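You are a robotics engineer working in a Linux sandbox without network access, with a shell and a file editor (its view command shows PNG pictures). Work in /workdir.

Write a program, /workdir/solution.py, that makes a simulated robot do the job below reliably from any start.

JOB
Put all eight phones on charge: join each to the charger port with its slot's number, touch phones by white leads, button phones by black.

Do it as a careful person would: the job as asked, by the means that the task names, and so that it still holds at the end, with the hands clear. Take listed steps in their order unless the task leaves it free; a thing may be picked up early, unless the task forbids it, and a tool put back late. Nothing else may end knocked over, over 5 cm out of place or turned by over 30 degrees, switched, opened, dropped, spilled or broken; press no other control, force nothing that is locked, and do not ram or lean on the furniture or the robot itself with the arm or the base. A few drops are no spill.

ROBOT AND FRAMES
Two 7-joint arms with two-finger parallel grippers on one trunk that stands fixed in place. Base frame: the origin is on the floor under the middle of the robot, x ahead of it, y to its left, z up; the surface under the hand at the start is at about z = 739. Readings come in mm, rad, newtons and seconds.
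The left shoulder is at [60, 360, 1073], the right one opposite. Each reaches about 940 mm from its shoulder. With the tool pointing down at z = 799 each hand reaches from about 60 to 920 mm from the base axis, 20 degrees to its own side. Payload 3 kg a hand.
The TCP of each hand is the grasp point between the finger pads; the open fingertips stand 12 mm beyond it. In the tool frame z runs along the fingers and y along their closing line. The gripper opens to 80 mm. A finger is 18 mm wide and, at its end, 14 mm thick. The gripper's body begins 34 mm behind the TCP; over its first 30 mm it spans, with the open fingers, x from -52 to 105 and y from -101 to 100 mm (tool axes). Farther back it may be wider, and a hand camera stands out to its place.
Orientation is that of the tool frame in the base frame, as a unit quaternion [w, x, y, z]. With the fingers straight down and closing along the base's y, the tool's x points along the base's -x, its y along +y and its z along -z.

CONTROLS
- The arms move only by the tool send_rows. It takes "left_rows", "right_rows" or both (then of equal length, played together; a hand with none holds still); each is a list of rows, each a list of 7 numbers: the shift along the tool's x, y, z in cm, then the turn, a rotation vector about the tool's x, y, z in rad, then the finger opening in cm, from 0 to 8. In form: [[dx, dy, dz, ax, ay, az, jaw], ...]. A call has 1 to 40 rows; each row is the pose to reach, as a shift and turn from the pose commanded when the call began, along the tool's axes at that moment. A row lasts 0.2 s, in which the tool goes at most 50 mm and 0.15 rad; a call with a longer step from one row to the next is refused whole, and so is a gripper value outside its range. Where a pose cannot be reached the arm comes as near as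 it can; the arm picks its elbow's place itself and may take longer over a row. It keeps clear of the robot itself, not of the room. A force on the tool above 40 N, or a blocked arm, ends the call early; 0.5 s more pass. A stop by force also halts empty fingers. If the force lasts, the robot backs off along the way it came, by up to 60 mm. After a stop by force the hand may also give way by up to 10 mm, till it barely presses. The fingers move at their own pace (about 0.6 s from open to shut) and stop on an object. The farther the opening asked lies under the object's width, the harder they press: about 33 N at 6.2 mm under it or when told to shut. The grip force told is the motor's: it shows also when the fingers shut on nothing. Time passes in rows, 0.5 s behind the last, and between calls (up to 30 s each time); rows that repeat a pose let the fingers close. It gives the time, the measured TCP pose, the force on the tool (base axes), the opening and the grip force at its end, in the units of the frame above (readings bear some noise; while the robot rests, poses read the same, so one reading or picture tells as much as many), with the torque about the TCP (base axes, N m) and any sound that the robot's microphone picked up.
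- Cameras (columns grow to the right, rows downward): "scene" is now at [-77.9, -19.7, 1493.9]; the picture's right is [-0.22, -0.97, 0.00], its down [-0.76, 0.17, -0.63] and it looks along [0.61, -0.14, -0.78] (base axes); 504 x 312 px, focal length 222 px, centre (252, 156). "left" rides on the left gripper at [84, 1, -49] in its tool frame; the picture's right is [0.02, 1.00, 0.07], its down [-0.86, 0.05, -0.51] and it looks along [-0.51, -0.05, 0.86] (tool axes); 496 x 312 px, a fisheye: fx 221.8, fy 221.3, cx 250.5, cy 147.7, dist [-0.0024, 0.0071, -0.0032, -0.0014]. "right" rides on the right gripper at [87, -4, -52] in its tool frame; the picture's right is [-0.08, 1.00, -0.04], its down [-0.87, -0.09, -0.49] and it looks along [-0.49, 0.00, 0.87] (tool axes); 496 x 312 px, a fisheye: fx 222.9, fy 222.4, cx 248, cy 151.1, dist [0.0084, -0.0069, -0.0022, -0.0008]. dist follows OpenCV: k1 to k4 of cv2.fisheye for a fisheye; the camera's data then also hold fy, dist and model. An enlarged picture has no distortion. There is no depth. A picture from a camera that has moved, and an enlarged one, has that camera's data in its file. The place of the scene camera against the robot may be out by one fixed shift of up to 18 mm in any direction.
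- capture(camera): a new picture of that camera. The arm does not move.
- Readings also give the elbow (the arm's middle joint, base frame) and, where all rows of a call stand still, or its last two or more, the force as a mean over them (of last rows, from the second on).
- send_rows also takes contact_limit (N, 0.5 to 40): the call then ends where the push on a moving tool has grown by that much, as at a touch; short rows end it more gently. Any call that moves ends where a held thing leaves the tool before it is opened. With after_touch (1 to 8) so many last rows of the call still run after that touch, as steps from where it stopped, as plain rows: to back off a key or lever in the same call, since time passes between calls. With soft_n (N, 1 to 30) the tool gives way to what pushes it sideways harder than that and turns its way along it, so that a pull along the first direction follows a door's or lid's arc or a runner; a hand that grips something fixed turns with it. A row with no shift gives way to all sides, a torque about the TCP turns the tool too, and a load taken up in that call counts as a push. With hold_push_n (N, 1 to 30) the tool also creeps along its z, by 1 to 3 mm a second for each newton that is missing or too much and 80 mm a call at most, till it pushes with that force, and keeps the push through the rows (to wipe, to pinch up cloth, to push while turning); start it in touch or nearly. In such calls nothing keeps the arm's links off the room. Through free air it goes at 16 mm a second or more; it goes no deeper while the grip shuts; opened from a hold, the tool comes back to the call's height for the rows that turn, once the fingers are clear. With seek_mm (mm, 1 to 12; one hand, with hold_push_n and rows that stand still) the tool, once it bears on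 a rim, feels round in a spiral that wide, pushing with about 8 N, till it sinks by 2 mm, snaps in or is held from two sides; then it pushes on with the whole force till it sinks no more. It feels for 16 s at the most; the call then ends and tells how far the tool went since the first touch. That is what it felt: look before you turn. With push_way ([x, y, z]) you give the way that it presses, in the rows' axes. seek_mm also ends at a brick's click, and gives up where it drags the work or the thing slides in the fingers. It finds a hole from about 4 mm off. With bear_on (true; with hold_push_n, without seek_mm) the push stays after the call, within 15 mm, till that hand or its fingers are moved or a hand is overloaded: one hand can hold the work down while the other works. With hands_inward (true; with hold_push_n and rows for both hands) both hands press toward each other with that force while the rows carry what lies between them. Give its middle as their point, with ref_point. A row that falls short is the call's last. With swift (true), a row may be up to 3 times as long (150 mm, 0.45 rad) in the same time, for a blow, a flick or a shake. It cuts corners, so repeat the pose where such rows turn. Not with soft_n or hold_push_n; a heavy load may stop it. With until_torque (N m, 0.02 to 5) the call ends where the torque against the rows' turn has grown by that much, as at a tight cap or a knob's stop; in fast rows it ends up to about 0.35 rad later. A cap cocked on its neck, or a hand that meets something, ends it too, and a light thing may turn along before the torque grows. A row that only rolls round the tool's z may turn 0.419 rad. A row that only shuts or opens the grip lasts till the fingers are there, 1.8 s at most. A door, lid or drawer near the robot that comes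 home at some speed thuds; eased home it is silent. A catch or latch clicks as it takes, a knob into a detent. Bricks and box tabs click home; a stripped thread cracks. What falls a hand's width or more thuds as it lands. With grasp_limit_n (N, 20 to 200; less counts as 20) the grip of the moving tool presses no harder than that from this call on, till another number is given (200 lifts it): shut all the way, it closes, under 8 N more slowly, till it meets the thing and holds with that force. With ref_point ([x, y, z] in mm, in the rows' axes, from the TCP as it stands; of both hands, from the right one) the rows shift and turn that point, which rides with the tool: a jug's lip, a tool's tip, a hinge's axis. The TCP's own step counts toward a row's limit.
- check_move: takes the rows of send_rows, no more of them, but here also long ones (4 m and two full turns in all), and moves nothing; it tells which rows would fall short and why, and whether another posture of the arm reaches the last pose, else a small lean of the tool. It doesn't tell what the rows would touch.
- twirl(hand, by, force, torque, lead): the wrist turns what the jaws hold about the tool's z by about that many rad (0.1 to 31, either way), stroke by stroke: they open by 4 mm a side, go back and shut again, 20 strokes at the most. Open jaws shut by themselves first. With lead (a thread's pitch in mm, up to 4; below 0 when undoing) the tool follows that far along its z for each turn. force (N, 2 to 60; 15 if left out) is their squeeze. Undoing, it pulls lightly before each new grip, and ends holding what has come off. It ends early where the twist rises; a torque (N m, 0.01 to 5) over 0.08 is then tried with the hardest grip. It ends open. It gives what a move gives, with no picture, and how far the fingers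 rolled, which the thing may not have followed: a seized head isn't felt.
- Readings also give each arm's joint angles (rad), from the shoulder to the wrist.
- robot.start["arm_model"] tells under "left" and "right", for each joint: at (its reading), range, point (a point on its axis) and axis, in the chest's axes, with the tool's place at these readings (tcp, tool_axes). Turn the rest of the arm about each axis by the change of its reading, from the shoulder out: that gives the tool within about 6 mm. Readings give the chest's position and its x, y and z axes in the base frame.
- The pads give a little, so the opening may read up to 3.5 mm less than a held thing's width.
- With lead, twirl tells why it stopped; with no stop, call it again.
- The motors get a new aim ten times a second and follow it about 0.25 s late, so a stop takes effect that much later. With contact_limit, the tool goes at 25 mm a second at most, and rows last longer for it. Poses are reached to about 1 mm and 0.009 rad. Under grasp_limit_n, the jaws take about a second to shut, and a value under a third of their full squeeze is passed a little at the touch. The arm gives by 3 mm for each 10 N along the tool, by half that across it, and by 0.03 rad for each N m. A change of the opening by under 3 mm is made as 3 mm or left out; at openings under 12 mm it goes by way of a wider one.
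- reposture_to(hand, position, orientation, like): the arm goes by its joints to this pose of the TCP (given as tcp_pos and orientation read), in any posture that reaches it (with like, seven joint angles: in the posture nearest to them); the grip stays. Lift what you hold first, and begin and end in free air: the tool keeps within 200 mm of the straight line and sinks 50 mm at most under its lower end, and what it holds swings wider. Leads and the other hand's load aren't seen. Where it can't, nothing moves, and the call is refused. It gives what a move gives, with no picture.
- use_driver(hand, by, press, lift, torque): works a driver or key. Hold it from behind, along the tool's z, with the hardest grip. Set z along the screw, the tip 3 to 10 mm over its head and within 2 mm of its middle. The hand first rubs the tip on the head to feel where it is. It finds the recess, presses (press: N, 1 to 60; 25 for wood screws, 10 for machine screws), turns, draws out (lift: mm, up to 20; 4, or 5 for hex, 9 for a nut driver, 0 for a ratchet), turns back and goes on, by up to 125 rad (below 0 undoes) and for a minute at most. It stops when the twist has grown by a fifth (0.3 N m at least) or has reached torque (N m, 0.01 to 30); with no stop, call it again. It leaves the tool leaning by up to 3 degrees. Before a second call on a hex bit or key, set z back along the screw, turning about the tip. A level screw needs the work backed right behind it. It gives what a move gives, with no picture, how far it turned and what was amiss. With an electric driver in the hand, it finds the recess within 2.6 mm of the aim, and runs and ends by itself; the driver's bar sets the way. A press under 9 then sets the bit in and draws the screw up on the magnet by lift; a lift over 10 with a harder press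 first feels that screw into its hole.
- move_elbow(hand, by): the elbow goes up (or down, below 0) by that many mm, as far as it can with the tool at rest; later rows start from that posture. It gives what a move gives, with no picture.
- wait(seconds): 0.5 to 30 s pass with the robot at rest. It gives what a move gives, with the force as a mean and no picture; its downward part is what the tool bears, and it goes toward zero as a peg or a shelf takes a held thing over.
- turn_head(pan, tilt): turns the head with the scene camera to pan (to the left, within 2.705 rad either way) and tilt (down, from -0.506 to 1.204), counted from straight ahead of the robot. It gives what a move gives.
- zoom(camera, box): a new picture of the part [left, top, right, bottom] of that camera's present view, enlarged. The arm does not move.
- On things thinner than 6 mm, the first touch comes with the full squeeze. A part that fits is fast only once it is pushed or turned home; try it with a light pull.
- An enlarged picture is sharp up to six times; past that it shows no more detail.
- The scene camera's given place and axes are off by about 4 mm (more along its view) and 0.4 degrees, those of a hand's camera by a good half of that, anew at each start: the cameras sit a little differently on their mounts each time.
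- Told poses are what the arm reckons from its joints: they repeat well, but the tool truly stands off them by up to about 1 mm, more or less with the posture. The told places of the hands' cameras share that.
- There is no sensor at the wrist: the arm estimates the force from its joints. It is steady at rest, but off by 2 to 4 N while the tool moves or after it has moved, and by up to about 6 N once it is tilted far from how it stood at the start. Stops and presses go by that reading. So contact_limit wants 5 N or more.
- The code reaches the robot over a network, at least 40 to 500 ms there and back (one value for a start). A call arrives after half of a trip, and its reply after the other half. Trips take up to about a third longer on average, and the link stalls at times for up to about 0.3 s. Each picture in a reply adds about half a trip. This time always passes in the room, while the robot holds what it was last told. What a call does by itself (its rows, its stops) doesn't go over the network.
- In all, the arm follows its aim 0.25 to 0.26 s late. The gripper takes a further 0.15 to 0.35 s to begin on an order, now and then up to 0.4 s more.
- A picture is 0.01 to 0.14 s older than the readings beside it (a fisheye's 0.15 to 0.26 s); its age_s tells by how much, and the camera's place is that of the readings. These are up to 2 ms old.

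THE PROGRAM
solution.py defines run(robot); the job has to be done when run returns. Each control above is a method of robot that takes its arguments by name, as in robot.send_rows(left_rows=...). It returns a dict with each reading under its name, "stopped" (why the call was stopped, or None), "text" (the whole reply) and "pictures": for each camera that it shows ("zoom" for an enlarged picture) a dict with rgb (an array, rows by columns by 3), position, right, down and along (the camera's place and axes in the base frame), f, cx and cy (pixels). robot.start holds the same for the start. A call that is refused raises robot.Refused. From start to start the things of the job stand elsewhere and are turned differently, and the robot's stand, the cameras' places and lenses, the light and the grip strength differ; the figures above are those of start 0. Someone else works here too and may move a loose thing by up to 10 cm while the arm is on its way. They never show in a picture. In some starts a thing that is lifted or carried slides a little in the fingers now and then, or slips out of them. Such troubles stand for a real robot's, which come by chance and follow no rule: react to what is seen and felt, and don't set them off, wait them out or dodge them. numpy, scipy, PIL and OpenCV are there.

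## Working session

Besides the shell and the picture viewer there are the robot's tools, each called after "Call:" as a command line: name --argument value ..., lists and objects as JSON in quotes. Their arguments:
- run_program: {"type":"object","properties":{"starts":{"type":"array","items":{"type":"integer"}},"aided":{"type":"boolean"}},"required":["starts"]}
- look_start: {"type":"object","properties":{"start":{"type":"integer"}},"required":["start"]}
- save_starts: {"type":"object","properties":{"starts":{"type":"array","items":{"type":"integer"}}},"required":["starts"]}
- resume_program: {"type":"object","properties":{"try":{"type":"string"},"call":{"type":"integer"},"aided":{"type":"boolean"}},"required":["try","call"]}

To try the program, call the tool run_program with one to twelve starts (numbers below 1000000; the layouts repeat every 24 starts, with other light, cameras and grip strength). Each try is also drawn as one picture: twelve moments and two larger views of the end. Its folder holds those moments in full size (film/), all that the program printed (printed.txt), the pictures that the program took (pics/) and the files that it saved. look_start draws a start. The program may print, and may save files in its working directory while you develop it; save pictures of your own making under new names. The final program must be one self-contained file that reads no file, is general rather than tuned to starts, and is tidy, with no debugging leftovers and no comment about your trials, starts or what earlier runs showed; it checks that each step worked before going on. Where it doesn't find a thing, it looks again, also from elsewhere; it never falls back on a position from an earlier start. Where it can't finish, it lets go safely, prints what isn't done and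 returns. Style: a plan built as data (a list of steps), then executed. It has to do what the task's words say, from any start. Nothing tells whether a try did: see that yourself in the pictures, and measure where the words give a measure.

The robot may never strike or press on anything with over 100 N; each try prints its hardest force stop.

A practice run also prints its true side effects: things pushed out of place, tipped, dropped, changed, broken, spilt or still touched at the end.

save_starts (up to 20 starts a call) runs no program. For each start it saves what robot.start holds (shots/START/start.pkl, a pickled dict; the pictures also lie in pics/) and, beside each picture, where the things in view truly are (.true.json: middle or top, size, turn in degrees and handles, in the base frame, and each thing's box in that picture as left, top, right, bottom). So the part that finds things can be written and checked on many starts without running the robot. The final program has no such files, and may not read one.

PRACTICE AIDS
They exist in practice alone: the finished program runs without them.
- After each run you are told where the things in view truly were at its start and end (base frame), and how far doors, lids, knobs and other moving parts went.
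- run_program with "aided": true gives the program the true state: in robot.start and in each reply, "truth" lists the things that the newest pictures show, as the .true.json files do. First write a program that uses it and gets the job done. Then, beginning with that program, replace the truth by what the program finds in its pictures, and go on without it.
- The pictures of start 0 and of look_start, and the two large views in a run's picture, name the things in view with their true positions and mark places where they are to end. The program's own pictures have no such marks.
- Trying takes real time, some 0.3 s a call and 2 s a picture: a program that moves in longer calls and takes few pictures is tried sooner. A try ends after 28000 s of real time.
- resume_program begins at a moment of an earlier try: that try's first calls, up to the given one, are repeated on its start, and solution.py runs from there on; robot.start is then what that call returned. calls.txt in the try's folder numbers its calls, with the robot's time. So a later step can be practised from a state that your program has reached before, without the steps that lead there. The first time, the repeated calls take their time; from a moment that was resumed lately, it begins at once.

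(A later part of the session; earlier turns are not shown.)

View /workdir/pics/a.png

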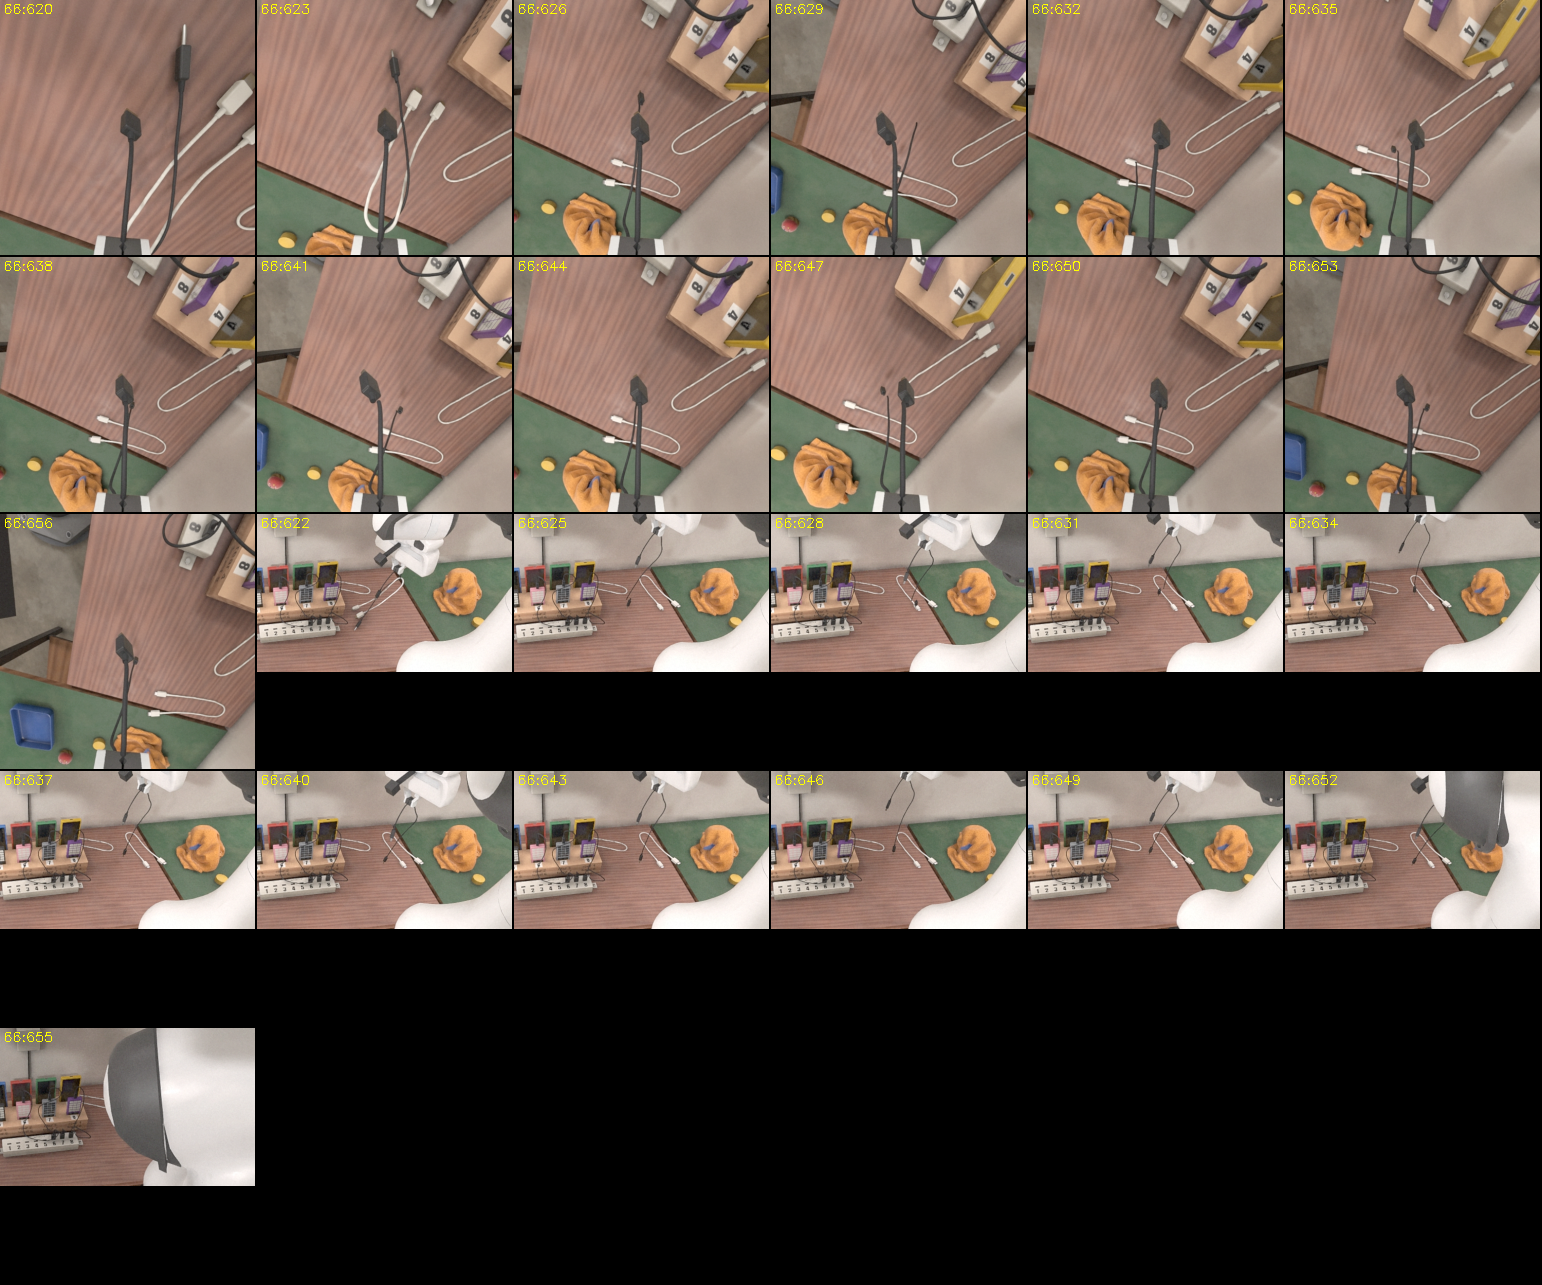

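```bash
cd /workdir && wc -l parts/*.py && cat parts/80_job.py
```

```text
   138 parts/10_head.py
    48 parts/15_dev.py
    71 parts/20_model.py
    94 parts/30_kin.py
   131 parts/40_view.py
   340 parts/50_arm.py
    94 parts/60_station.py
   193 parts/65_chart.py
   607 parts/70_handle.py
   399 parts/80_job.py
  2115 total
# ---------------------------------------------------------------- the ways of a lead

HANGING = 435.0   # a lead held this high hangs clear of the bench
LANE_END = 400.0
SLIDES = 0


def spots(xs, ys):
    return list(grid(xs, ys, [0]).reshape(-1, 3))


def lifted_clear(hold):
    """Where the hand lifts a lead off the bench: away from the rack, and from the edges if another may fall off it."""
    x, y = (70, np.copysign(310, hold.centre[1])) if len(hold.plug.crossings) else hold.centre[:2]
    return vec(np.clip(x, -70, 180), y if x < -40 else np.sign(y) * max(abs(y), 270), HANGING - min(hold.behind, 160))


def hanging_over(spot):
    return spot + vec(-40, 35, HANGING), attitude(-2.3, 0)


def to_port(arm, port, far_end):
    """The way to set the hanging lead's end down by a spot and lay the lead toward the port.

    The hand comes down as far in front as it can, so that all other cords stay behind it.
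    """
    for ahead in (55, 42, 30, 18):
        ending = way_in(port, CHARGER_PLUG, [(-18 - 0.4 * ahead, 30, 95), (-ahead, 12, 25), (-18, 3, 14)])
        if np.sum(arm.strains(arm.postures(ending), in_steps(ending, 40, 0.25)) < 0.6) > 3:
            break
    if ahead < 55: note("AHEAD", ahead)  # dev
    hang = hanging_over(far_end)
    middle = vec(-70, (hang[0][1] + 2 * ending[0][0][1]) / 3, 200), attitude(-2.5, 0)
    return Way([], [hang, hang, raised(hang, -95), middle], ending)


def to_socket(socket, kind, start):
    ending = way_in(socket, kind, [(-25, 0, 60), (-5, 0, 15)])
    middle = vec(-20, (start[1] + socket[1]) / 2, ending[0][0][2])
    return Way([], [(middle, attitude(np.pi, -0.2))], ending)


def laying_out(hold, side, spot):
    """Ways to lift a lead clear and lay it along the bench, with its plug on a spot and its cord toward one side."""
    high = lifted_clear(hold)
    if hold.behind > SHORT_END:
        yaw, hang, last = hold.plug.yaw, spot + vec(0, 15 * side, high[2]), spot + 140 * side * EY
    else:
        yaw, last = hold.yaw, spot + side * min(hold.behind, 60) * EY
        hang = vec(np.clip(spot[0], -90, 0), side * (min(side * spot[1] + 280, LANE_END) - 70), high[2])
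    corner = vec(-70, high[1], high[2]) if side * hang[1] < 200 else (high + hang) / 2
    behind_rack = [raised(hold.pose(), 220)] * int(hold.centre[0] > 150 and abs(hold.centre[1]) < 270)
    least = wrapped(-side * np.pi / 2 - yaw)
    for turned in (least, least - np.copysign(2 * np.pi, least))[:1 + (abs(least) > 2)]:
        aloft = [(place, hold.tool(share * turned, 0)) for place, share in zip((high, corner, hang), (0, 0.5, 1))]
        shedding = [shifted(aloft[0], x * EX) for x in (0, -70, 70, -70, 70) if len(hold.plug.crossings)]
        end = hold.pose(last, turned)
        yield Way(hold.opening, [*behind_rack, *shedding, *aloft, aloft[-1], raised(aloft[-1], -75)],
                  [raised(end, 60), end])


def shifting(hold, spot, yaw):
    """The way to lay a plugged lead's free end on a spot."""
    end = hold.pose(spot - hold.behind * heading(yaw), wrapped(yaw - hold.yaw))
    return Way(hold.opening, [], [shifted(end, 70 * EZ - 70 * heading(yaw)), end])


def along_bench(hold, places, height):
    path = [raised(hold.pose(place), height) for place in (hold.centre, *places)]
    return Way(hold.opening, [], [*hold.opening, *path], lifts=False)


def dragging(hold):
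    """Ways to draw a lead over the bench, from the wall into the open."""
    for y in np.sign(hold.centre[1]) * vec(400, 370):
        places = [vec(x, y, 0) for x in (min(hold.centre[0], 235), 150 - 0.7 * hold.behind)]
        yield along_bench(hold, places, 1.5 if hold.jaw else 0)


def sliding(hold, chart, hooked):
    """Ways to slide a lead out from under others, to where the bench is clearest; bend first if it is hooked in."""
    cord, others = chart.cord(hold.plug), cv2.GaussianBlur(chart.others(hold.plug), (0, 0), 10)
    weights = 1 + 2 * (np.abs(4 * np.arange(len(cord)) - FOLD) < 50)
    outward = unit((-1, 2, -1) @ cord[int(FOLD / 4) + np.array([-18, 0, 18])])

    def cost(shift):
        there = cord + shift
        astray = ((there[:, 0] > AT_WALL) | (there[:, 0] < -150) | (np.abs(there[:, 1]) > 430)
                  | (gap(there[:, None], 0, [*CHARGER, RACK]) < 10))
        return weights @ (10 * chart.read(others, there) + astray) + np.linalg.norm(shift) / 20

    angles = bearing(outward) + (span(0.5, 0.25) if hooked else np.arange(12) * np.pi / 6)
    shifts = [length * heading(angle) for length in (75, 120) for angle in angles]
    return [along_bench(hold, [hold.centre + shift], 10) for shift in sorted(shifts, key=cost)]


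# ---------------------------------------------------------------- the job

class Job:
    def __init__(self, robot):
        self.robot = robot
        self.arms = self.left, self.right = Arm(robot, "left"), Arm(robot, "right")
        self.left.other, self.right.other = self.right, self.left
        self.random = np.random.default_rng(0)
        self.sockets = SOCKETS
        self.in_port = {}      # port number: the spot to which its lead's end was laid
        self.in_phone = set()
        self.lane = None       # the latest chart of the left side
        self.tried = []        # the spots and holds used for the present lead
        self.laid = None       # where a plug was last laid, on top of all others
        self.other_ends = []   # where the other leads' phone plugs lay when the present lead was taken

    def clear_view(self):
        for arm in self.arms:
            if not arm.swing(PARKED):
                raise Setback(f"the {arm.name} arm can't be parked")

    def find_station(self):
        find_station(self.robot, self.arms)
        self.dev_shots()  # dev

    def calibrate(self):
        self.sockets = calibrate(self.arms)

    def dev_shots(self):  # dev
        v = View(self.robot.start["pictures"]["scene"], self.left.frame)  # dev
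        for p in ((0, 0, 45), (128, 88, 160), (128, -88, 160)): c = v.pixels(vec(*p)).round().astype(int); self.robot.zoom(camera="scene", box=np.r_[c - (42, 26), c + (42, 26)].tolist())  # dev

    @property
    def obstacles(self):
        """What is in the way of a hand at the bench, with the plugs that stand in the charger."""
        return FIXTURES + [box(PORTS[n] - (12, 10, 0), PORTS[n] + (12, 10, 60)) for n in self.in_port]

    def meeting_place(self, least, most, height):
        """A place in front of the charger, as near to the robot's middle as y may be."""
        origin, axes = self.left.frame
        middle = (vec(origin[0] - 120, -30, 0) - origin) @ axes
        return vec(-120, np.clip(middle[1], least, most), height)

    def wear(self, spot, reach=60):
        """How often places near this one have been tried in vain."""
        return sum(max(0, 1 - np.linalg.norm((spot - earlier)[:2]) / reach) for earlier in self.tried)

    def charts(self, colour, stands):
        """Charts from one stand after another, each given with its side of the bench."""
        return filter(None, (survey(self.arms, side, stand, colour) for side, stand in stands))

    def reach_for(self, arms, holds, ways):
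        """Bring an arm above the first hold from which it can go one of its ways."""
        for hold in holds:
            able = [arm for arm in sorted(arms, key=lambda arm: -arm.side * hold.centre[1])
                    if len(arm.postures(hold.opening))]
            for arm, way, *plans in best_plans((arm, way) for way in islice(ways(hold), 4) for arm in able):
                arm.other.park()
                chain = arm.set_out(way, *plans)
                if chain:
                    self.tried.append(hold.centre)
                    note("reach", arm.name, hold.plug.colour, hold.plug.kind.width, hold.centre, np.degrees(hold.yaw), "hold", hold.behind, hold.skew, hold.lift, "to", way.ending[-1][0])  # dev
                    return arm, hold, way, chain
        return None, None, None, None

    def crossings(self, chart, plug):
        """Where other leads may lie on a loose one; none count once it has been moved four times."""
        if self.laid is not None:
            nearest = min(chart.chargers + chart.ends, key=lambda other: np.linalg.norm(other.place - self.laid))
            if np.linalg.norm(plug.place - self.laid) < min(120, 50 + np.linalg.norm(nearest.place - self.laid)):
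                return []
        found = chart.crossings(plug) if len(self.tried) < 8 else []  # dev
        if len(found): note("CROSSED", plug.place, found[0], found[-1])  # dev
        return chart.crossings(plug) if len(self.tried) < 8 else []

    def move_lead(self, chart, plugs, laying):
        """Take the lead of one of the plugs and lay it elsewhere; returns where."""
        def ways(hold):
            if hold.behind > BODY and hold.centre[0] > AT_WALL:
                return dragging(hold)
            return sliding(hold, chart, bool(self.tried)) if hold.snags and len(self.tried) < SLIDES else laying(hold)

        rated = [(drawback + hold.snags * (250 + 1.5 * abs(hold.behind - FOLD))
                  + 150 * self.wear(hold.centre, 30) + self.random.uniform(0, 15), hold)
                 for plug in plugs for drawback, hold in any_holds(chart, plug, self.obstacles)]
        holds = [hold for _, hold in sorted(rated, key=lambda pair: pair[0])]
        arm, hold, way, chain = self.reach_for(self.arms, holds[:20] + holds[20:100:4], ways)
        if not arm:
            note("NOROOM", len(holds))  # dev
            return None
        note("move_lead", arm.name, hold.plug.colour, hold.plug.kind.width, "drag" * (not way.lifts), "rake" * (not hold.jaw))  # dev
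        on_top = way.lifts and not hold.snags
        rise = take_hold(arm, hold)
        if way.lifts:
            carry(arm, [hold.opening[0], *chain])
            lay_down(arm, raised(way.ending[-1], rise + 2))
        else:
            arm.follow([raised(pose, rise) for pose in way.ending[2:]], pace=12)
            release(arm)
        place = nested(way.ending[-1], relative(hold.plug.pose, hold.pose()))[0] * (1, 1, 0)
        self.laid = place if on_top else None
        self.tried.append(way.ending[-1][0])
        return place

    def pass_and_plug_in(self, chart, plug, place, mouth, way_on):
        """Take a plug as it lies, pass it to the right hand and seat it; False if it can't be taken so."""
        def start(hold):
            return lifted_clear(hold) if plug.kind is CHARGER_PLUG else hold.opening[0][0]

        def ways(hold):
            held = held_pose(plug, hold.pose(), plug.on_edge * np.pi / 2)
            return (way for way, _ in offers(hold, held, start(hold), place))

        arm, hold, _, _ = self.reach_for([self.left], front_holds(chart, plug, self.obstacles), ways)
        if arm:
            meeting = hold_out(self.left, hold, start(hold), place)
            plug_in(self.right, plug.kind, take_over(self.right, plug.kind, meeting, way_on), way_on.ending, mouth)
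        return bool(arm)

    def end_spots(self, number, chart, plug, farthest):
        """Spots for the free end of the lead with this plug, up to so far beside a port, the best first."""
        port = PORTS[number]

        def cost(spot):
            nearer = farthest - (spot - port)[1]
            confusion = sum(np.linalg.norm(spot - other) < 55 for other in self.other_ends)
            crowding = chart.littered(spot, np.pi / 2, (-40, 50), (0.5, 45), plug)
            return nearer / 150 + abs(spot[0] + 88 + nearer / 5) / 70 + confusion + crowding / 400 + self.wear(spot)

        ys = port[1] + np.arange(farthest, 69, -26)
        return sorted(spots([-115, -100, -88], ys) + spots([-60], ys[ys > 210]), key=cost)

    def loose_plugs(self, colour):
        """Charts with plugs of loose leads, charger plugs if any show. The left side is cleared first."""
        def hopeful(plugs):
            return sorted((plug for plug in plugs if self.wear(plug.place, 20) < 2), key=lambda plug: plug.place[0])

        stands = [OVER_SIDE if colour == "white" and not self.tried else OVER_LANE, OVER_BACK, OVER_SIDE]
        for chart in self.charts(colour, [(side, stand) for stand in stands for side in (1, -1)]):
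            self.lane = chart if chart.side > 0 else self.lane
            if hopeful(chart.ends) and not hopeful(chart.chargers):
                others = self.charts(colour, [(chart.side, OVER_BACK)])
                chart = next((other for other in others if hopeful(other.chargers)), chart)
            for plugs in filter(None, (hopeful(chart.chargers), hopeful(chart.ends))):
                yield chart, plugs

    def lay_ready(self, chart, plugs):
        """Move one of the leads to where the left hand can take its plug; False if no hand has room."""
        side = 1 if plugs[0].place[1] > -60 else -1

        def cost(spot):
            hands = [(spot + vec(0, -15, 12), attitude(np.pi / 2 + spring, 0)) for spring in (-0.6, 0, 0.6)]
            cramped = sum(hand_gap(hand, self.obstacles) < 20 for hand in hands)
            return (cramped / 2 + abs(spot[1] - 190) / 400 + abs(spot[0] + 80) / 100 + self.wear(spot)
                    + (self.lane or chart).littered(spot, np.pi / 2, (-35, 36), (0.5, 40), plugs[0]) / 300)

        best = sorted(spots([-115, -85], [30, 90, 150, 210]) + spots([-50, 0][:1 + side], [215]), key=cost)[:3]
        return self.move_lead(
            chart, plugs, lambda hold: (way for spot in best for way in laying_out(hold, side, spot))) is not None

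    def leave_port(self, number):
        """Withdraw the right hand the way it came, so that a cord that it takes along falls on the bench."""
        self.left.park()
        self.right.travel(self.right.postures([hanging_over(self.in_port[number])]))

    def take_to_port(self, number, chart, plug):
        """Plug a loose lead into a port; False if its plug can't be taken as it lies."""
        port, own_end = PORTS[number], chart.partner(plug)
        self.other_ends = [end.place for end in chart.ends if end is not own_end]
        far_end = self.end_spots(number, chart, plug, 200)[0]
        note("far end", far_end)  # dev
        way_on = to_port(self.right, port, far_end)
        if self.pass_and_plug_in(chart, plug, self.meeting_place(20, 200, HANGING), port, way_on):
            self.in_port[number], self.tried, self.laid = far_end, [], None
            self.leave_port(number)
        return number in self.in_port

    def plug_charger(self, number):
        for _ in range(5):
            for chart, plugs in self.loose_plugs(COLOURS[number]):
                for plug in plugs:
                    plug.crossings = self.crossings(chart, plug)
                ready = [plug for plug in plugs if plug.kind is CHARGER_PLUG and chart.side > 0
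                         and self.wear(plug.place, 10) <= 1 and min(plug.crossings, default=CORD) > FOLD + 35]
                if any(self.take_to_port(number, chart, plug) for plug in ready):
                    return
                if self.lay_ready(chart, plugs):
                    break
            else:
                break
        raise Setback(f"no {COLOURS[number]} lead could be laid ready")

    def free_end(self, number):
        """A chart with the phone plug of the lead in that port, if it shows."""
        port, expected = PORTS[number], self.in_port[number]
        for chart in self.charts(COLOURS[number], [(1, OVER_LANE), (1, OVER_SIDE), (-1, OVER_LANE)]):
            taken = [chart.partner(plug) for plug in chart.chargers]
            taken += [end for end in chart.ends for place in self.other_ends if np.linalg.norm(end.place - place) < 8]
            merits = {end: end.likeness + 0.1 * unit(end.place - port) @ heading(end.yaw)
                      - np.linalg.norm(end.place - expected) / 4000
                      for end in chart.ends if end not in taken and np.linalg.norm(end.place - port) < CORD + 30}
            if merits and len(chart.ends) > len(chart.chargers) - (chart.side > 0):
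                return chart, max(merits, key=merits.get)
        return None, None

    def plug_phone(self, number):
        port, socket = PORTS[number], self.sockets[number]
        place = self.meeting_place(port[1] - 100, port[1] + 170, 230)
        for _ in range(4):
            chart, plug = self.free_end(number)
            if not plug or self.wear(plug.place, 20) > 2.5:
                break
            note("free end", plug.place, np.degrees(plug.yaw), "off", plug.place - self.in_port[number])  # dev
            if (self.wear(plug.place, 10) <= 1
                    and self.pass_and_plug_in(chart, plug, place, socket, to_socket(socket, plug.kind, place))):
                return self.in_phone.add(number)
            best = self.end_spots(number, chart, plug, 278)[:3]
            laid = self.move_lead(chart, [plug],
                                  lambda hold: (shifting(hold, spot, bearing(spot - port)) for spot in best))
            if laid is None:
                break
            self.in_port[number] = laid
            if "pop" in self.left.heard + self.right.heard:
                raise Setback("the lead was pulled out of its port")
        pull_out(self.right, port)
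        raise Setback("the lead's free end could not be taken")

    def connect(self, number):
        try:
            if number not in self.in_port:
                self.plug_charger(number)
                snapshot(self, self.index)  # dev
            self.plug_phone(number)
            self.tried, self.laid = [], None
            self.robot.zoom(camera="scene", box=[170, 80, 334, 200])  # dev
        except (Setback, self.robot.Refused):
            import sys; note("SETBACK", sys.exc_info()[1])  # dev
            self.free_hands(number)
            if "pop" in self.left.heard + self.right.heard:
                self.in_port.pop(number, None)
            self.left.heard = self.right.heard = ""
            raise

    def way_down(self, arm, number):
        """Places by which a lead that is given up comes clear of the others and down to the bench."""
        if "pop" in self.left.heard + self.right.heard:
            self.in_port.pop(number, None)
        if number in self.in_port:
            return [PORTS[number] + (-50, 0, 320), PORTS[number] + (-75, 150, 240), self.in_port[number]]
        hang = vec(-85, 120 + 210 * arm.side, HANGING)
        return [hang, hang - 100 * EZ, vec(-85, 120, 0)]

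    def free_hands(self, number):
        """Lay down what a hand still holds."""
        for arm in self.arms:
            for _ in range(2):
                if arm.jaw == 0 and arm.opening > 0.4 and arm.position[2] > 40:
                    with suppress(Setback):
                        put_down(arm, self.way_down(arm, number))
            if arm.jaw == 0 or arm.position[2] < 100:
                release(arm)

    def withdraw(self):
        for arm in self.arms:
            arm.park()
        self.dev_shots()  # dev
        self.robot.zoom(camera="scene", box=[190, 90, 314, 190])  # dev


PLAN = [("clear_view",), ("find_station",), ("calibrate",),
        *(("connect", number) for number in range(8, 0, -1)),
        ("withdraw",)]
TRIES = 6


def carry_out(job, name, arguments):
    """Try a step a few times; returns what kept it from working, if anything did."""
    trouble = None
    for _ in range(TRIES):
        note("STEP", name, *arguments)  # dev
        snapshot(job, job.index)  # dev
        try:
            getattr(job, name)(*arguments)
            return None
        except (Setback, job.robot.Refused) as setback:
            note("setback", setback)  # dev
            trouble = setback
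    return trouble


def run(robot):
    job, prepared = Job(robot), True
    robot, job, first = dev_start(robot)  # dev
    for name, *arguments in PLAN:
        job.index = PLAN.index((name, *arguments))  # dev
        if job.index < first: continue  # dev
        trouble = carry_out(job, name, arguments) if prepared or name == "withdraw" else "an earlier step failed"
        if trouble:
            print("Not done:", name, *arguments, f"({trouble})")
            prepared &= name == "connect"
def run(robot, run=run):  # dev
    try: run(robot)  # dev
    except Exception: import traceback; note("CRASH"); print(traceback.format_exc()[-700:])  # dev
```

```bash
cd /workdir && sed -n 1,420p parts/70_handle.py
```

```text
# ---------------------------------------------------------------- seeing a plug

def outermost(width, thick, radius, way):
    """The point of a rounded cross-section that lies farthest in a direction."""
    return np.sign(way) * vec(0, width / 2 - radius, thick / 2 - radius) + radius * way


def plug_edges(kind, eyes, whole=True):
    """The outlines (n, m, 2, 3) of a plug, or of its front, from the eyes (n, 3), all in its own frame."""
    toward = unit(eyes * (0, 1, 1))
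    aside = np.cross(toward, EX)
    body, pin = (kind.width, kind.thick, BODY_ROUND), (kind.pin_width, kind.pin_thick, kind.pin_round)
    tip = np.subtract(pin, kind.pin_round * vec(1, 1, 0.5))
    tip_ridge = outermost(*tip, toward) * np.sign(kind.pin - eyes[:, :1]) + kind.pin * EX
    front_ridge = np.where(eyes[:, :1] > 0, outermost(*pin, toward), outermost(*body, toward))
    back_ridge = outermost(*body, toward) - BODY_ROUND * toward - BODY * EX
    edges = []
    for way in (aside, -aside):
        side, pin_side = outermost(*body, way), outermost(*pin, way)
        edges += [(side - near * EX, side - far * EX)
                  for near, far in ((1, 4), (4, 7), (7, 12), (12, 17), (17, 22))[:5 if whole else 2]]
        edges += [(pin_side + x * EX, pin_side + (x + 0.33 * kind.pin) * EX) for x in kind.pin * vec(0.22, 0.55)]
        edges += [(tip_ridge, outermost(*tip, way) + kind.pin * EX),
                  (front_ridge, np.where(eyes[:, :1] > 0, pin_side, side))]
        edges += [(back_ridge, side - BODY_ROUND * way - BODY * EX),
                  (2.65 * way - (BODY + 2) * EX, 2.3 * way - (BODY + SLEEVE - 1) * EX)] * whole
    return np.moveaxis(np.array(edges), 2, 0)


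def fit_plug(views, kind, pose, limits, doubts=0.01, front_only=()):
    """The plug's pose near a given one, and how well it shows; some views may show its front only.

    The limits are shifts along its axes and turns about them, counted at the middle of its body.
    Where views of its front are to tell its distance, the third shift runs along the first view's sight.
    """
    ways = np.array([*pose[1].T[:2], unit(pose[0] - views[0].place) if front_only else pose[1][:, 2]])

    def poses(values):
        axes = pose[1] @ turn(values[:, 3:] * (0, 1, 1)) @ turn(values[:, 3:] * (1, 0, 0))
        return pose[0] + (values[:, :3] - BODY / 2 * EX) @ ways + BODY / 2 * axes[..., 0], axes

    def outline(view, values):
        places, axes = poses(values)
        eyes = ((view.place - places)[:, None] @ axes)[:, 0]
        edges = plug_edges(kind, eyes, view not in front_only)
        return places[:, None, None] + edges @ np.swapaxes(axes, 1, 2)[:, None]

    values, score = fit_outline(views, outline, limits, limits[:2].max(), doubts)
    found = tuple(part[0] for part in poses(values[None]))
    note("fit", views[0].picture["call"], kind.width, score, values[:3], np.degrees(values[3:]))  # dev
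    keep(f"fit{views[0].picture['call']}" if pose[1][2, 0] < -0.8 else f"lie{kind.width:.0f}_{views[0].picture['call']}", (*views, kind.width, found, pose, limits))  # dev
    return found, score


def recognise(views, plug, *stages):
    """The lying plug that the views show near a supposed one, fitted within ever closer limits, and how well."""
    fits = []
    for kind in (CHARGER_PLUG, PHONE_PLUGS[plug.colour]):
        place, axes = plug.pose
        for limits in stages:
            (place, axes), score = fit_plug(views, kind, (vec(*place[:2], 6.5), axes), limits)
        yaw, pitch, roll = Rotation.from_matrix(axes).as_euler("ZYX")
        fits.append((Plug(kind, plug.colour, place, yaw, plug.likeness, pitch, roll), score))
    best = max(fits, key=lambda fit: fit[1])[0]; note("identify" if len(stages) == 1 else "lies", plug.colour, plug.kind.width, plug.likeness, "is", best.kind.width, *[f[1] for f in fits], best.place, np.degrees([best.yaw, best.pitch, best.roll]))  # dev
    return max(fits, key=lambda fit: fit[1] + 0.005 * (fit[0].kind is plug.kind))


def look_closer(arm, plug, above):
    """The plug as it shows from two places above it."""
    forward, aside = (unit(axis * (1, 1, 0)) for axis in above[1].T[:2])
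    shifts = [-55 * forward + 25 * aside, -55 * forward - 25 * aside, 45 * aside, -45 * aside, 45 * forward]
    views = []
    for pose in next((pair for pair in ([shifted(above, shift), above] for shift in shifts)
                      if arm.can_follow(pair, 12)), [above]):
        if not arm.follow([pose], jaw=70):
            raise Setback("the hand met something above the plug")
        views.append(arm.look(plug.at(-9), 36))
    plug, score = recognise(views, plug, vec(7, 6, 3.3, 1.57, 0.2, 0.15), vec(2, 2, 3.3, 1.57, 0.25, 0.06))
    if score < 0.3:
        raise Setback("the plug is not where it was")
    return plug


# ---------------------------------------------------------------- taking hold of a lead

PADS_GIVE = 0.5
SHORT_END = 115.0   # a lead held farther behind its plug hangs down by both ends
AT_WALL = 190.0
# Turn and lift of a hand that takes a plug by its front and leaves the rest of it to the other hand.
FLAT_STANCES = [(0, -0.1), (np.pi, 0), (0, 0.25), (np.pi, -0.25), (0, 0.45)]
EDGE_STANCES = [(0, -0.3), (0, -0.1)]
# Turn, opening and drawback of a hand that takes a cord.
CORD_STANCES = [(0, 9, 230), *((skew, 17 + 22 * abs(np.tan(skew)), 134 + 50 * abs(skew)) for skew in span(0.75, 0.25))]


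def finger_drop(tool):
    """How far the fingers reach under the TCP."""
    return 12 * abs(tool[2, 2]) + 9 * abs(tool[2, 0])


@dataclass
class Hold:
    """A place to take a lead, so far behind the root of a plug's pin; yaw is the way toward its tip.

    With a jaw of 0 the shut fingers come down beside the cord, to rake it along.
    """
    plug: Plug
    behind: float
    centre: np.ndarray
    yaw: float
    skew: float
    lift: float
    jaw: float

    def tool(self, turned, lift):
        return attitude(self.yaw + self.skew + turned, lift)

    def pose(self, centre=None, turned=0.0):
        tool = self.tool(turned, self.lift)
        centre = self.centre if centre is None else centre
        return vec(*(centre - 5 * tool[:, 2])[:2], finger_drop(tool)), tool

    @property
    def opening(self):
        return [raised(self.pose(), 100), self.pose()]

    def litter(self, chart):
        """How much of any lead lies where the fingers come down."""
        return chart.littered(self.centre, self.yaw + self.skew, (-10, 11), (self.jaw / 2 - 1, self.jaw / 2 + 15))

    def has_room(self, obstacles):
        return hand_gap(self.pose(), obstacles, self.jaw) > (2 if 0 < self.jaw < 15 else 4)

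    @property
    def snags(self):
        """Whether a lead that lies across would catch in the cord's bend as this one is lifted."""
        first, last = sorted([self.behind, FOLD])
        return any(first - 35 < behind < last + 35 for behind in self.plug.crossings)


def front_holds(chart, plug, obstacles):
    holds = [Hold(plug, 5 * abs(lift) - 2.5, plug.at(2.5 - 5 * abs(lift)), plug.yaw, skew, lift, plug.kind.width + 9)
             for skew, lift in (EDGE_STANCES if plug.on_edge else FLAT_STANCES)]
    note("front", plug.kind.width, plug.place, np.degrees(plug.yaw), [(h.litter(chart), round(hand_gap(h.pose(), obstacles))) for h in holds])  # dev
    return [hold for hold in holds if hold.litter(chart) < 10 and hold.has_room(obstacles)]


def any_holds(chart, plug, obstacles):
    """The places on a plug and its cord where the hand has room, each with its drawback."""
    cord = chart.cord(plug)
    grips = [(60, Hold(plug, 11, plug.at(-11), plug.yaw, 0, 0, plug.kind.width + 9))]
    for i in range(12, 94, 2):
        behind, yaw = 4 * i, bearing(cord[i - 2] - cord[i + 2])
        if chart.read(chart.clutter, cord[i - 2:i + 3]).min() < 0.5:
            continue
        alone = chart.littered(cord[i], yaw, (-14, 15), (0.5, 9), plug) < 12
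        for skew, jaw, drawback in CORD_STANCES if alone and behind < 280 else ():
            drawback += behind if behind <= SHORT_END else 160 + 1.5 * abs(behind - FOLD)
            grips.append((drawback, Hold(plug, behind, cord[i], yaw, skew, 0, jaw)))
        if AT_WALL < cord[i, 0] < cord[int(FOLD / 2) - i, 0] - 15 and abs(np.sin(yaw)) > 0.7:
            inside = cord[i] + (12 + 14 * abs(np.cos(yaw))) * EX
            grips.append((400 + 0.3 * abs(behind - FOLD), Hold(plug, FOLD, inside, np.pi, 0, 0, 0)))
    holds = []
    for drawback, grip in grips:
        litter = grip.litter(chart)
        for lift in (0, 0.25, -0.25, -0.45) if litter < (130 if grip.behind < BODY else 10 if grip.jaw else 40) else ():
            holds += [(drawback + 2 * litter + abs(lift) * (100 + 400 * abs(grip.skew)),
                       replace(grip, skew=grip.skew + flip, lift=lift)) for flip in (0, np.pi)]
    return [(drawback, hold) for drawback, hold in holds if hold.has_room(obstacles)]


def check_grip(arm, kind=None):
    """Make sure that the fingers hold a plug of that kind (the right ones by its edges), or any part of a lead."""
    least, most = (kind.thick - 1.8, np.hypot(kind.width, kind.thick)) if kind else (0.4, 19)
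    least = kind.width - 2.3 if kind and arm.name == "right" else least
    if not least < arm.opening < most:
        raise Setback("the fingers do not hold what they should")


def close_on(arm, kind=None):
    arm.glide(jaw=0, rest=2)
    note("closed", arm.name, kind and kind.width, arm.opening, arm.reading("finger_force"), arm.force)  # dev
    check_grip(arm, kind)


def reach_and_close(arm, poses, jaw, kind=None):
    """Go along the poses and shut the fingers on a plug, or else draw back."""
    arm.glide(jaw=jaw, rest=3)
    try:
        if not arm.follow(poses[1:], pace=5, contact_limit=10):
            raise Setback("the fingers met something on their way to the plug")
        close_on(arm, kind)
    except Setback:
        arm.glide(jaw=jaw, rest=2)
        arm.follow(poses[-2::-1])
        raise


def take_hold(arm, hold, kind=None):
    """From above a hold, feel the way down to the bench and shut the fingers; returns how high they stand."""
    if hold.behind < BODY:
        plug = hold.plug = look_closer(arm, hold.plug, raised(hold.pose(), 70))
        hold.centre, hold.yaw, hold.jaw = plug.at(-hold.behind), plug.yaw, plug.kind.width + 9
        if kind not in (None, plug.kind):
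            raise Setback("the plug is of another kind")
    pose = hold.pose()
    arm.glide(jaw=hold.jaw, rest=3)
    if arm.follow([raised(pose, 30), raised(pose, 20), raised(pose, 12)]):
        arm.follow([raised(pose, -6)], pace=1.0, contact_limit=6)
    rise = arm.measured()[0][2] - pose[0][2] + (0.7 if hold.behind < BODY else 0.3)
    note("touch", rise, arm.force)  # dev
    if rise > 6.5:
        raise Setback("the fingers met something above the bench")
    arm.follow([raised(pose, rise)])
    if hold.jaw:
        close_on(arm, kind)
    return rise


def carry(arm, stops, kind=None):
    """Take what the fingers hold through poses or postures."""
    for stop in stops:
        if isinstance(stop, tuple):
            arrived = arm.follow([stop])
        else:
            arrived = arm.swing(stop) or not arm.reply["stopped"] and arm.follow([arm.linkage.pose(stop)])
        if not arrived:
            raise Setback("the hand was stopped with the lead")
        if "pop" in arm.reply.get("heard", ""):
            raise Setback("the lead was pulled out of its port")
        if np.linalg.norm(arm.force) > 9: note("FORCE", arm.force)  # dev
        check_grip(arm, kind)


def release(arm):
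    """Open the fingers and go up. A cord is let go from a little height, or it may spring up onto a finger."""
    if arm.opening < 6:
        arm.glide(vec(*arm.position[:2], max(arm.position[2], 52)), pace=10)
    arm.glide(jaw=min(max(arm.opening + 10, 20), 80), rest=3)
    arm.glide(arm.position + 15 * EZ)
    room = gap(placed(HAND[FINGERS], arm.position, arm.tool), HAND[FINGERS, 3], FIXTURES)
    arm.glide(jaw=np.clip(10 + 2 * room, arm.jaw, 80), rest=3)
    arm.glide(vec(*arm.position[:2], max(arm.position[2], 112)), pace=30)


def lay_down(arm, pose):
    """Lower a lead gently to the bench, or till its cord is taut, and let go."""
    arm.follow([pose], pace=5, contact_limit=8)
    if np.linalg.norm(arm.position - pose[0]) > 12: note("EARLY", arm.position - pose[0], arm.force)  # dev
    release(arm)


def put_down(arm, places):
    """Take the lead by some places to a spot on the bench and let go of it, if there is a way."""
    note("PUT DOWN", arm.name, arm.opening, places[-1])  # dev
    arm.other.park()
    for turned in (0, 0.8, -0.8, 1.6, -1.6):
        tool = turn(EZ * turned) @ plumb(arm.tool)
        low = places[-1] + 38 * EZ, tool
        through = [(arm.position + vec(-40, 0, 60), plumb(arm.tool)), *((place, tool) for place in places[:-1])]
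        chain = arm.onward(through, [raised(low, 70), low])
        if chain:
            carry(arm, chain)
            return lay_down(arm, low)


# ---------------------------------------------------------------- from hand to hand

SLANT = 0.6   # of the right hand's fingers against the plug, so that its cord passes the gripper
IN_HAND = turn(EY * SLANT) @ vec(-2, 0, 25), turn(EY * SLANT) @ np.column_stack([EZ, -EY, EX])


def meetings(place):
    """Poses in which a plug can pass from the left hand to the right, with its cord hanging between them."""
    between = turn(EX * (np.pi / 2 - SLANT) / 2) @ np.column_stack([-EZ, EX, -EY])
    return [(place + ahead * EX, turn(EY * tilt) @ between) for tilt in (0.9, 1.15, 0.65, -0.7) for ahead in (0, 25)]


def drawn_back(pose):
    return shifted(pose, -70 * pose[1][:, 2])


def taking(meeting):
    """The right hand's way to a plug that is held out: square to its face, which keeps the cord behind the fingers."""
    pose = holding(meeting, IN_HAND)
    return [shifted(pose, 60 * meeting[1][:, 2]), pose]


def roll_in_grip(plug, opening):
    """How a plug is rolled between the fingers: mostly flat or on edge, but it may jam by its corners."""
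    kind, rolls = plug.kind, np.radians(span(90, 3))
    across = np.column_stack([0 * rolls, np.cos(rolls), np.sin(rolls)])
    widths = 2 * np.sum(outermost(kind.width, kind.thick, BODY_ROUND, across) * across, 1)
    doubts = (((widths - PADS_GIVE - opening) / 0.4) ** 2 + (np.sin(rolls - plug.roll) / 0.3) ** 2
              + 4 * (np.abs(np.sin(2 * rolls)) > 0.01))
    return np.pi / 4 * (opening > kind.width + 0.8) if kind.pin_round else rolls[doubts.argmin()]


def held_pose(plug, tool_pose, roll=0.0):
    """The pose in the tool frame that a lying plug takes when the fingers shut on it."""
    place, axes = relative(plug.pose, tool_pose)
    along = unit(axes[:, 0] * (1, 0, 1))
    squared = np.column_stack([along, EY, np.cross(along, EY)])
    return place * (1, 0, 1), squared @ turn(EX * roll)


def offers(hold, held, start, place):
    """Ways for the left hand from a hold, by a start, to a meeting; each with the plug's pose there."""
    tool, rolls = hold.tool(0, 0), np.radians(range(0, 360, 90 if hold.plug.kind.pin_round else 180))
    for meeting in meetings(place):
        sides = [holding((meeting[0], meeting[1] @ turn(EX * roll)), held) for roll in rolls]
        offer = max(sides, key=lambda pose: pose[1][:, 2] @ (meeting[1][:, 2] - 0.5 * EZ))
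        taker = [ball(*sphere) for sphere in zip(placed(HAND, *holding(meeting, IN_HAND)), HAND[:, 3])]
        least = wrapped(bearing(plumb(offer[1])[:, 0]) - bearing(tool[:, 0]))
        for turned in (least, least - np.copysign(2 * np.pi, least)) if hand_gap(offer, taker[16:]) > 5 else ():
            through = [(start + share * (meeting[0] - start), turn(EZ * share * turned) @ tool)
                       for share in np.linspace(0, 1, 4)]
            yield Way(hold.opening, through, [offer, drawn_back(offer)]), meeting


def hold_out(arm, hold, start, place):
    """From above a plug, take it by its front and hold it out at a meeting; returns its pose there."""
    kind = hold.plug.kind
    take_hold(arm, hold, kind)
    held = held_pose(hold.plug, arm.measured(), roll_in_grip(hold.plug, arm.opening))
    if roll_in_grip(hold.plug, arm.opening): note("ROLLED", np.degrees(roll_in_grip(hold.plug, arm.opening)))  # dev
    carry(arm, hold.opening[:1], kind)
    for way, meeting in offers(hold, held, start, place):
        chain = arm.onward(way.through, way.ending)
        if chain and len(arm.other.postures(taking(meeting))):
            carry(arm, chain, kind)
            note("offered", meeting[0], arm.opening, arm.joints)  # dev
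            return meeting
    raise Setback("the hands can't meet")


def take_over(arm, kind, meeting, way_on):
    """Take the plug from the other hand; returns the postures that lead to the ending of its way on."""
    giver, opening = arm.other, taking(meeting)
    chain = begin(arm, Way(opening, [(meeting[0], plumb(opening[0][1])), *way_on.through], way_on.ending))
    reach_and_close(arm, opening, kind.width + 14, kind)
    giver.glide(jaw=giver.opening + 10, rest=2)
    giver.follow([drawn_back((giver.position, giver.tool))])
    giver.park()
    return chain


# ---------------------------------------------------------------- plugging in

UPRIGHT = np.column_stack([-EZ, -EY, -EX])
PROBES = [(0, 0), (0, 0), (0, 0), (1.3, 0), (-1.3, 0), (0, 1.3), (0, -1.3), (2.6, 0), (-2.6, 0)]
HOVER = 7.0


def poised(mouth, kind, held, depth=0.0):
    """The tool's pose that has the plug upright with its tip that deep in the mouth."""
    roll = np.arctan2(held[1][1, 2], -held[1][1, 1]) if kind.pin_round else 0
    return holding((mouth + (kind.pin - depth) * EZ, UPRIGHT @ turn(EX * roll)), held)


def way_in(mouth, kind, stops):
    """The right hand's last poses: by some places of the plug's tip beside the mouth, down to the seat."""
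    return [shifted(poised(mouth, kind, IN_HAND), stop) for stop in [*stops, -kind.pin * EZ]]


def watch(arm, mouth):
    """Put the left hand where its camera sees a mouth from the side."""
    for azimuth in (1.4, 1.5, 1.25):
        toward = -np.cos(0.45) * heading(azimuth) - np.sin(0.45) * EZ
        across = unit(np.cross(toward, EZ))
        upright = np.column_stack([across, np.cross(toward, across), toward])
        stands = [holding((mouth - distance * toward, upright @ turn(EZ * roll)), (arm.lens_place, arm.lens_axes))
                  for distance in (320, 400) for roll in np.pi + vec(0, 0.8, -0.8, 1.6, -1.6)]
        for stand in stands:
            if arm.travel(arm.postures([stand], WITH_CORDS + [row + ball(0 * EZ, 25) for row in arm.other.bulk()])):
                note("watch", azimuth, stand[0], arm.joints)  # dev
                return
    raise Setback("the left hand can't watch the plug go in")


class Insertion:
    """The right hand seats the plug that it holds, guided by the cameras of both hands."""

    def __init__(self, arm, kind, mouth):
        self.arm, self.kind, self.mouth = arm, kind, mouth
        self.held = IN_HAND
        self.stand_off = (self.tip - mouth)[0]
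        self.in_charger = kind is CHARGER_PLUG
        self.mouth_shows = True   # whether the side view last showed the mouth in its place
        self.background = self.side_view()

    @property
    def tip(self):
        place, axes = nested(self.arm.measured(), self.held)
        return place + self.kind.pin * axes[:, 0]

    @property
    def sunk(self):
        return self.mouth[2] - self.tip[2]

    def poise(self, depth, aside=(0, 0), pace=2):
        self.arm.follow([poised(self.mouth + vec(*aside, 0), self.kind, self.held, depth)], pace=pace)

    def side_view(self):
        return self.arm.other.look(self.mouth + vec(-6, 0, 16), 38)

    def sight(self):
        """See how the plug stands to the mouth, and take that as the way it is held; False if it doesn't show."""
        arm, kind = self.arm, self.kind
        own, side = views = arm.look((self.mouth + self.tip) / 2 + 12 * EZ, 33), self.side_view()
        for view, hand, limits in zip(views, (arm, arm.other), (vec(0, 1.4, 2), vec(2.8, 0, 2.5))):
            errors = hand.sight_errors[self.in_charger]
            if self.sunk < -4:
                found, score = find_rim(view, self.mouth, kind.rim, limits)
                ray = unit(self.mouth - view.place)
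                if score > (0.5 if self.in_charger else 0.37):
                    errors.append(np.cross(ray, np.cross(found - self.mouth, ray)))
                self.mouth_shows = score > 0.37
                note("  mouth", errors[-1], score)  # dev
            view.place, view.keen = view.place - np.median(errors[-3:], 0), True
```

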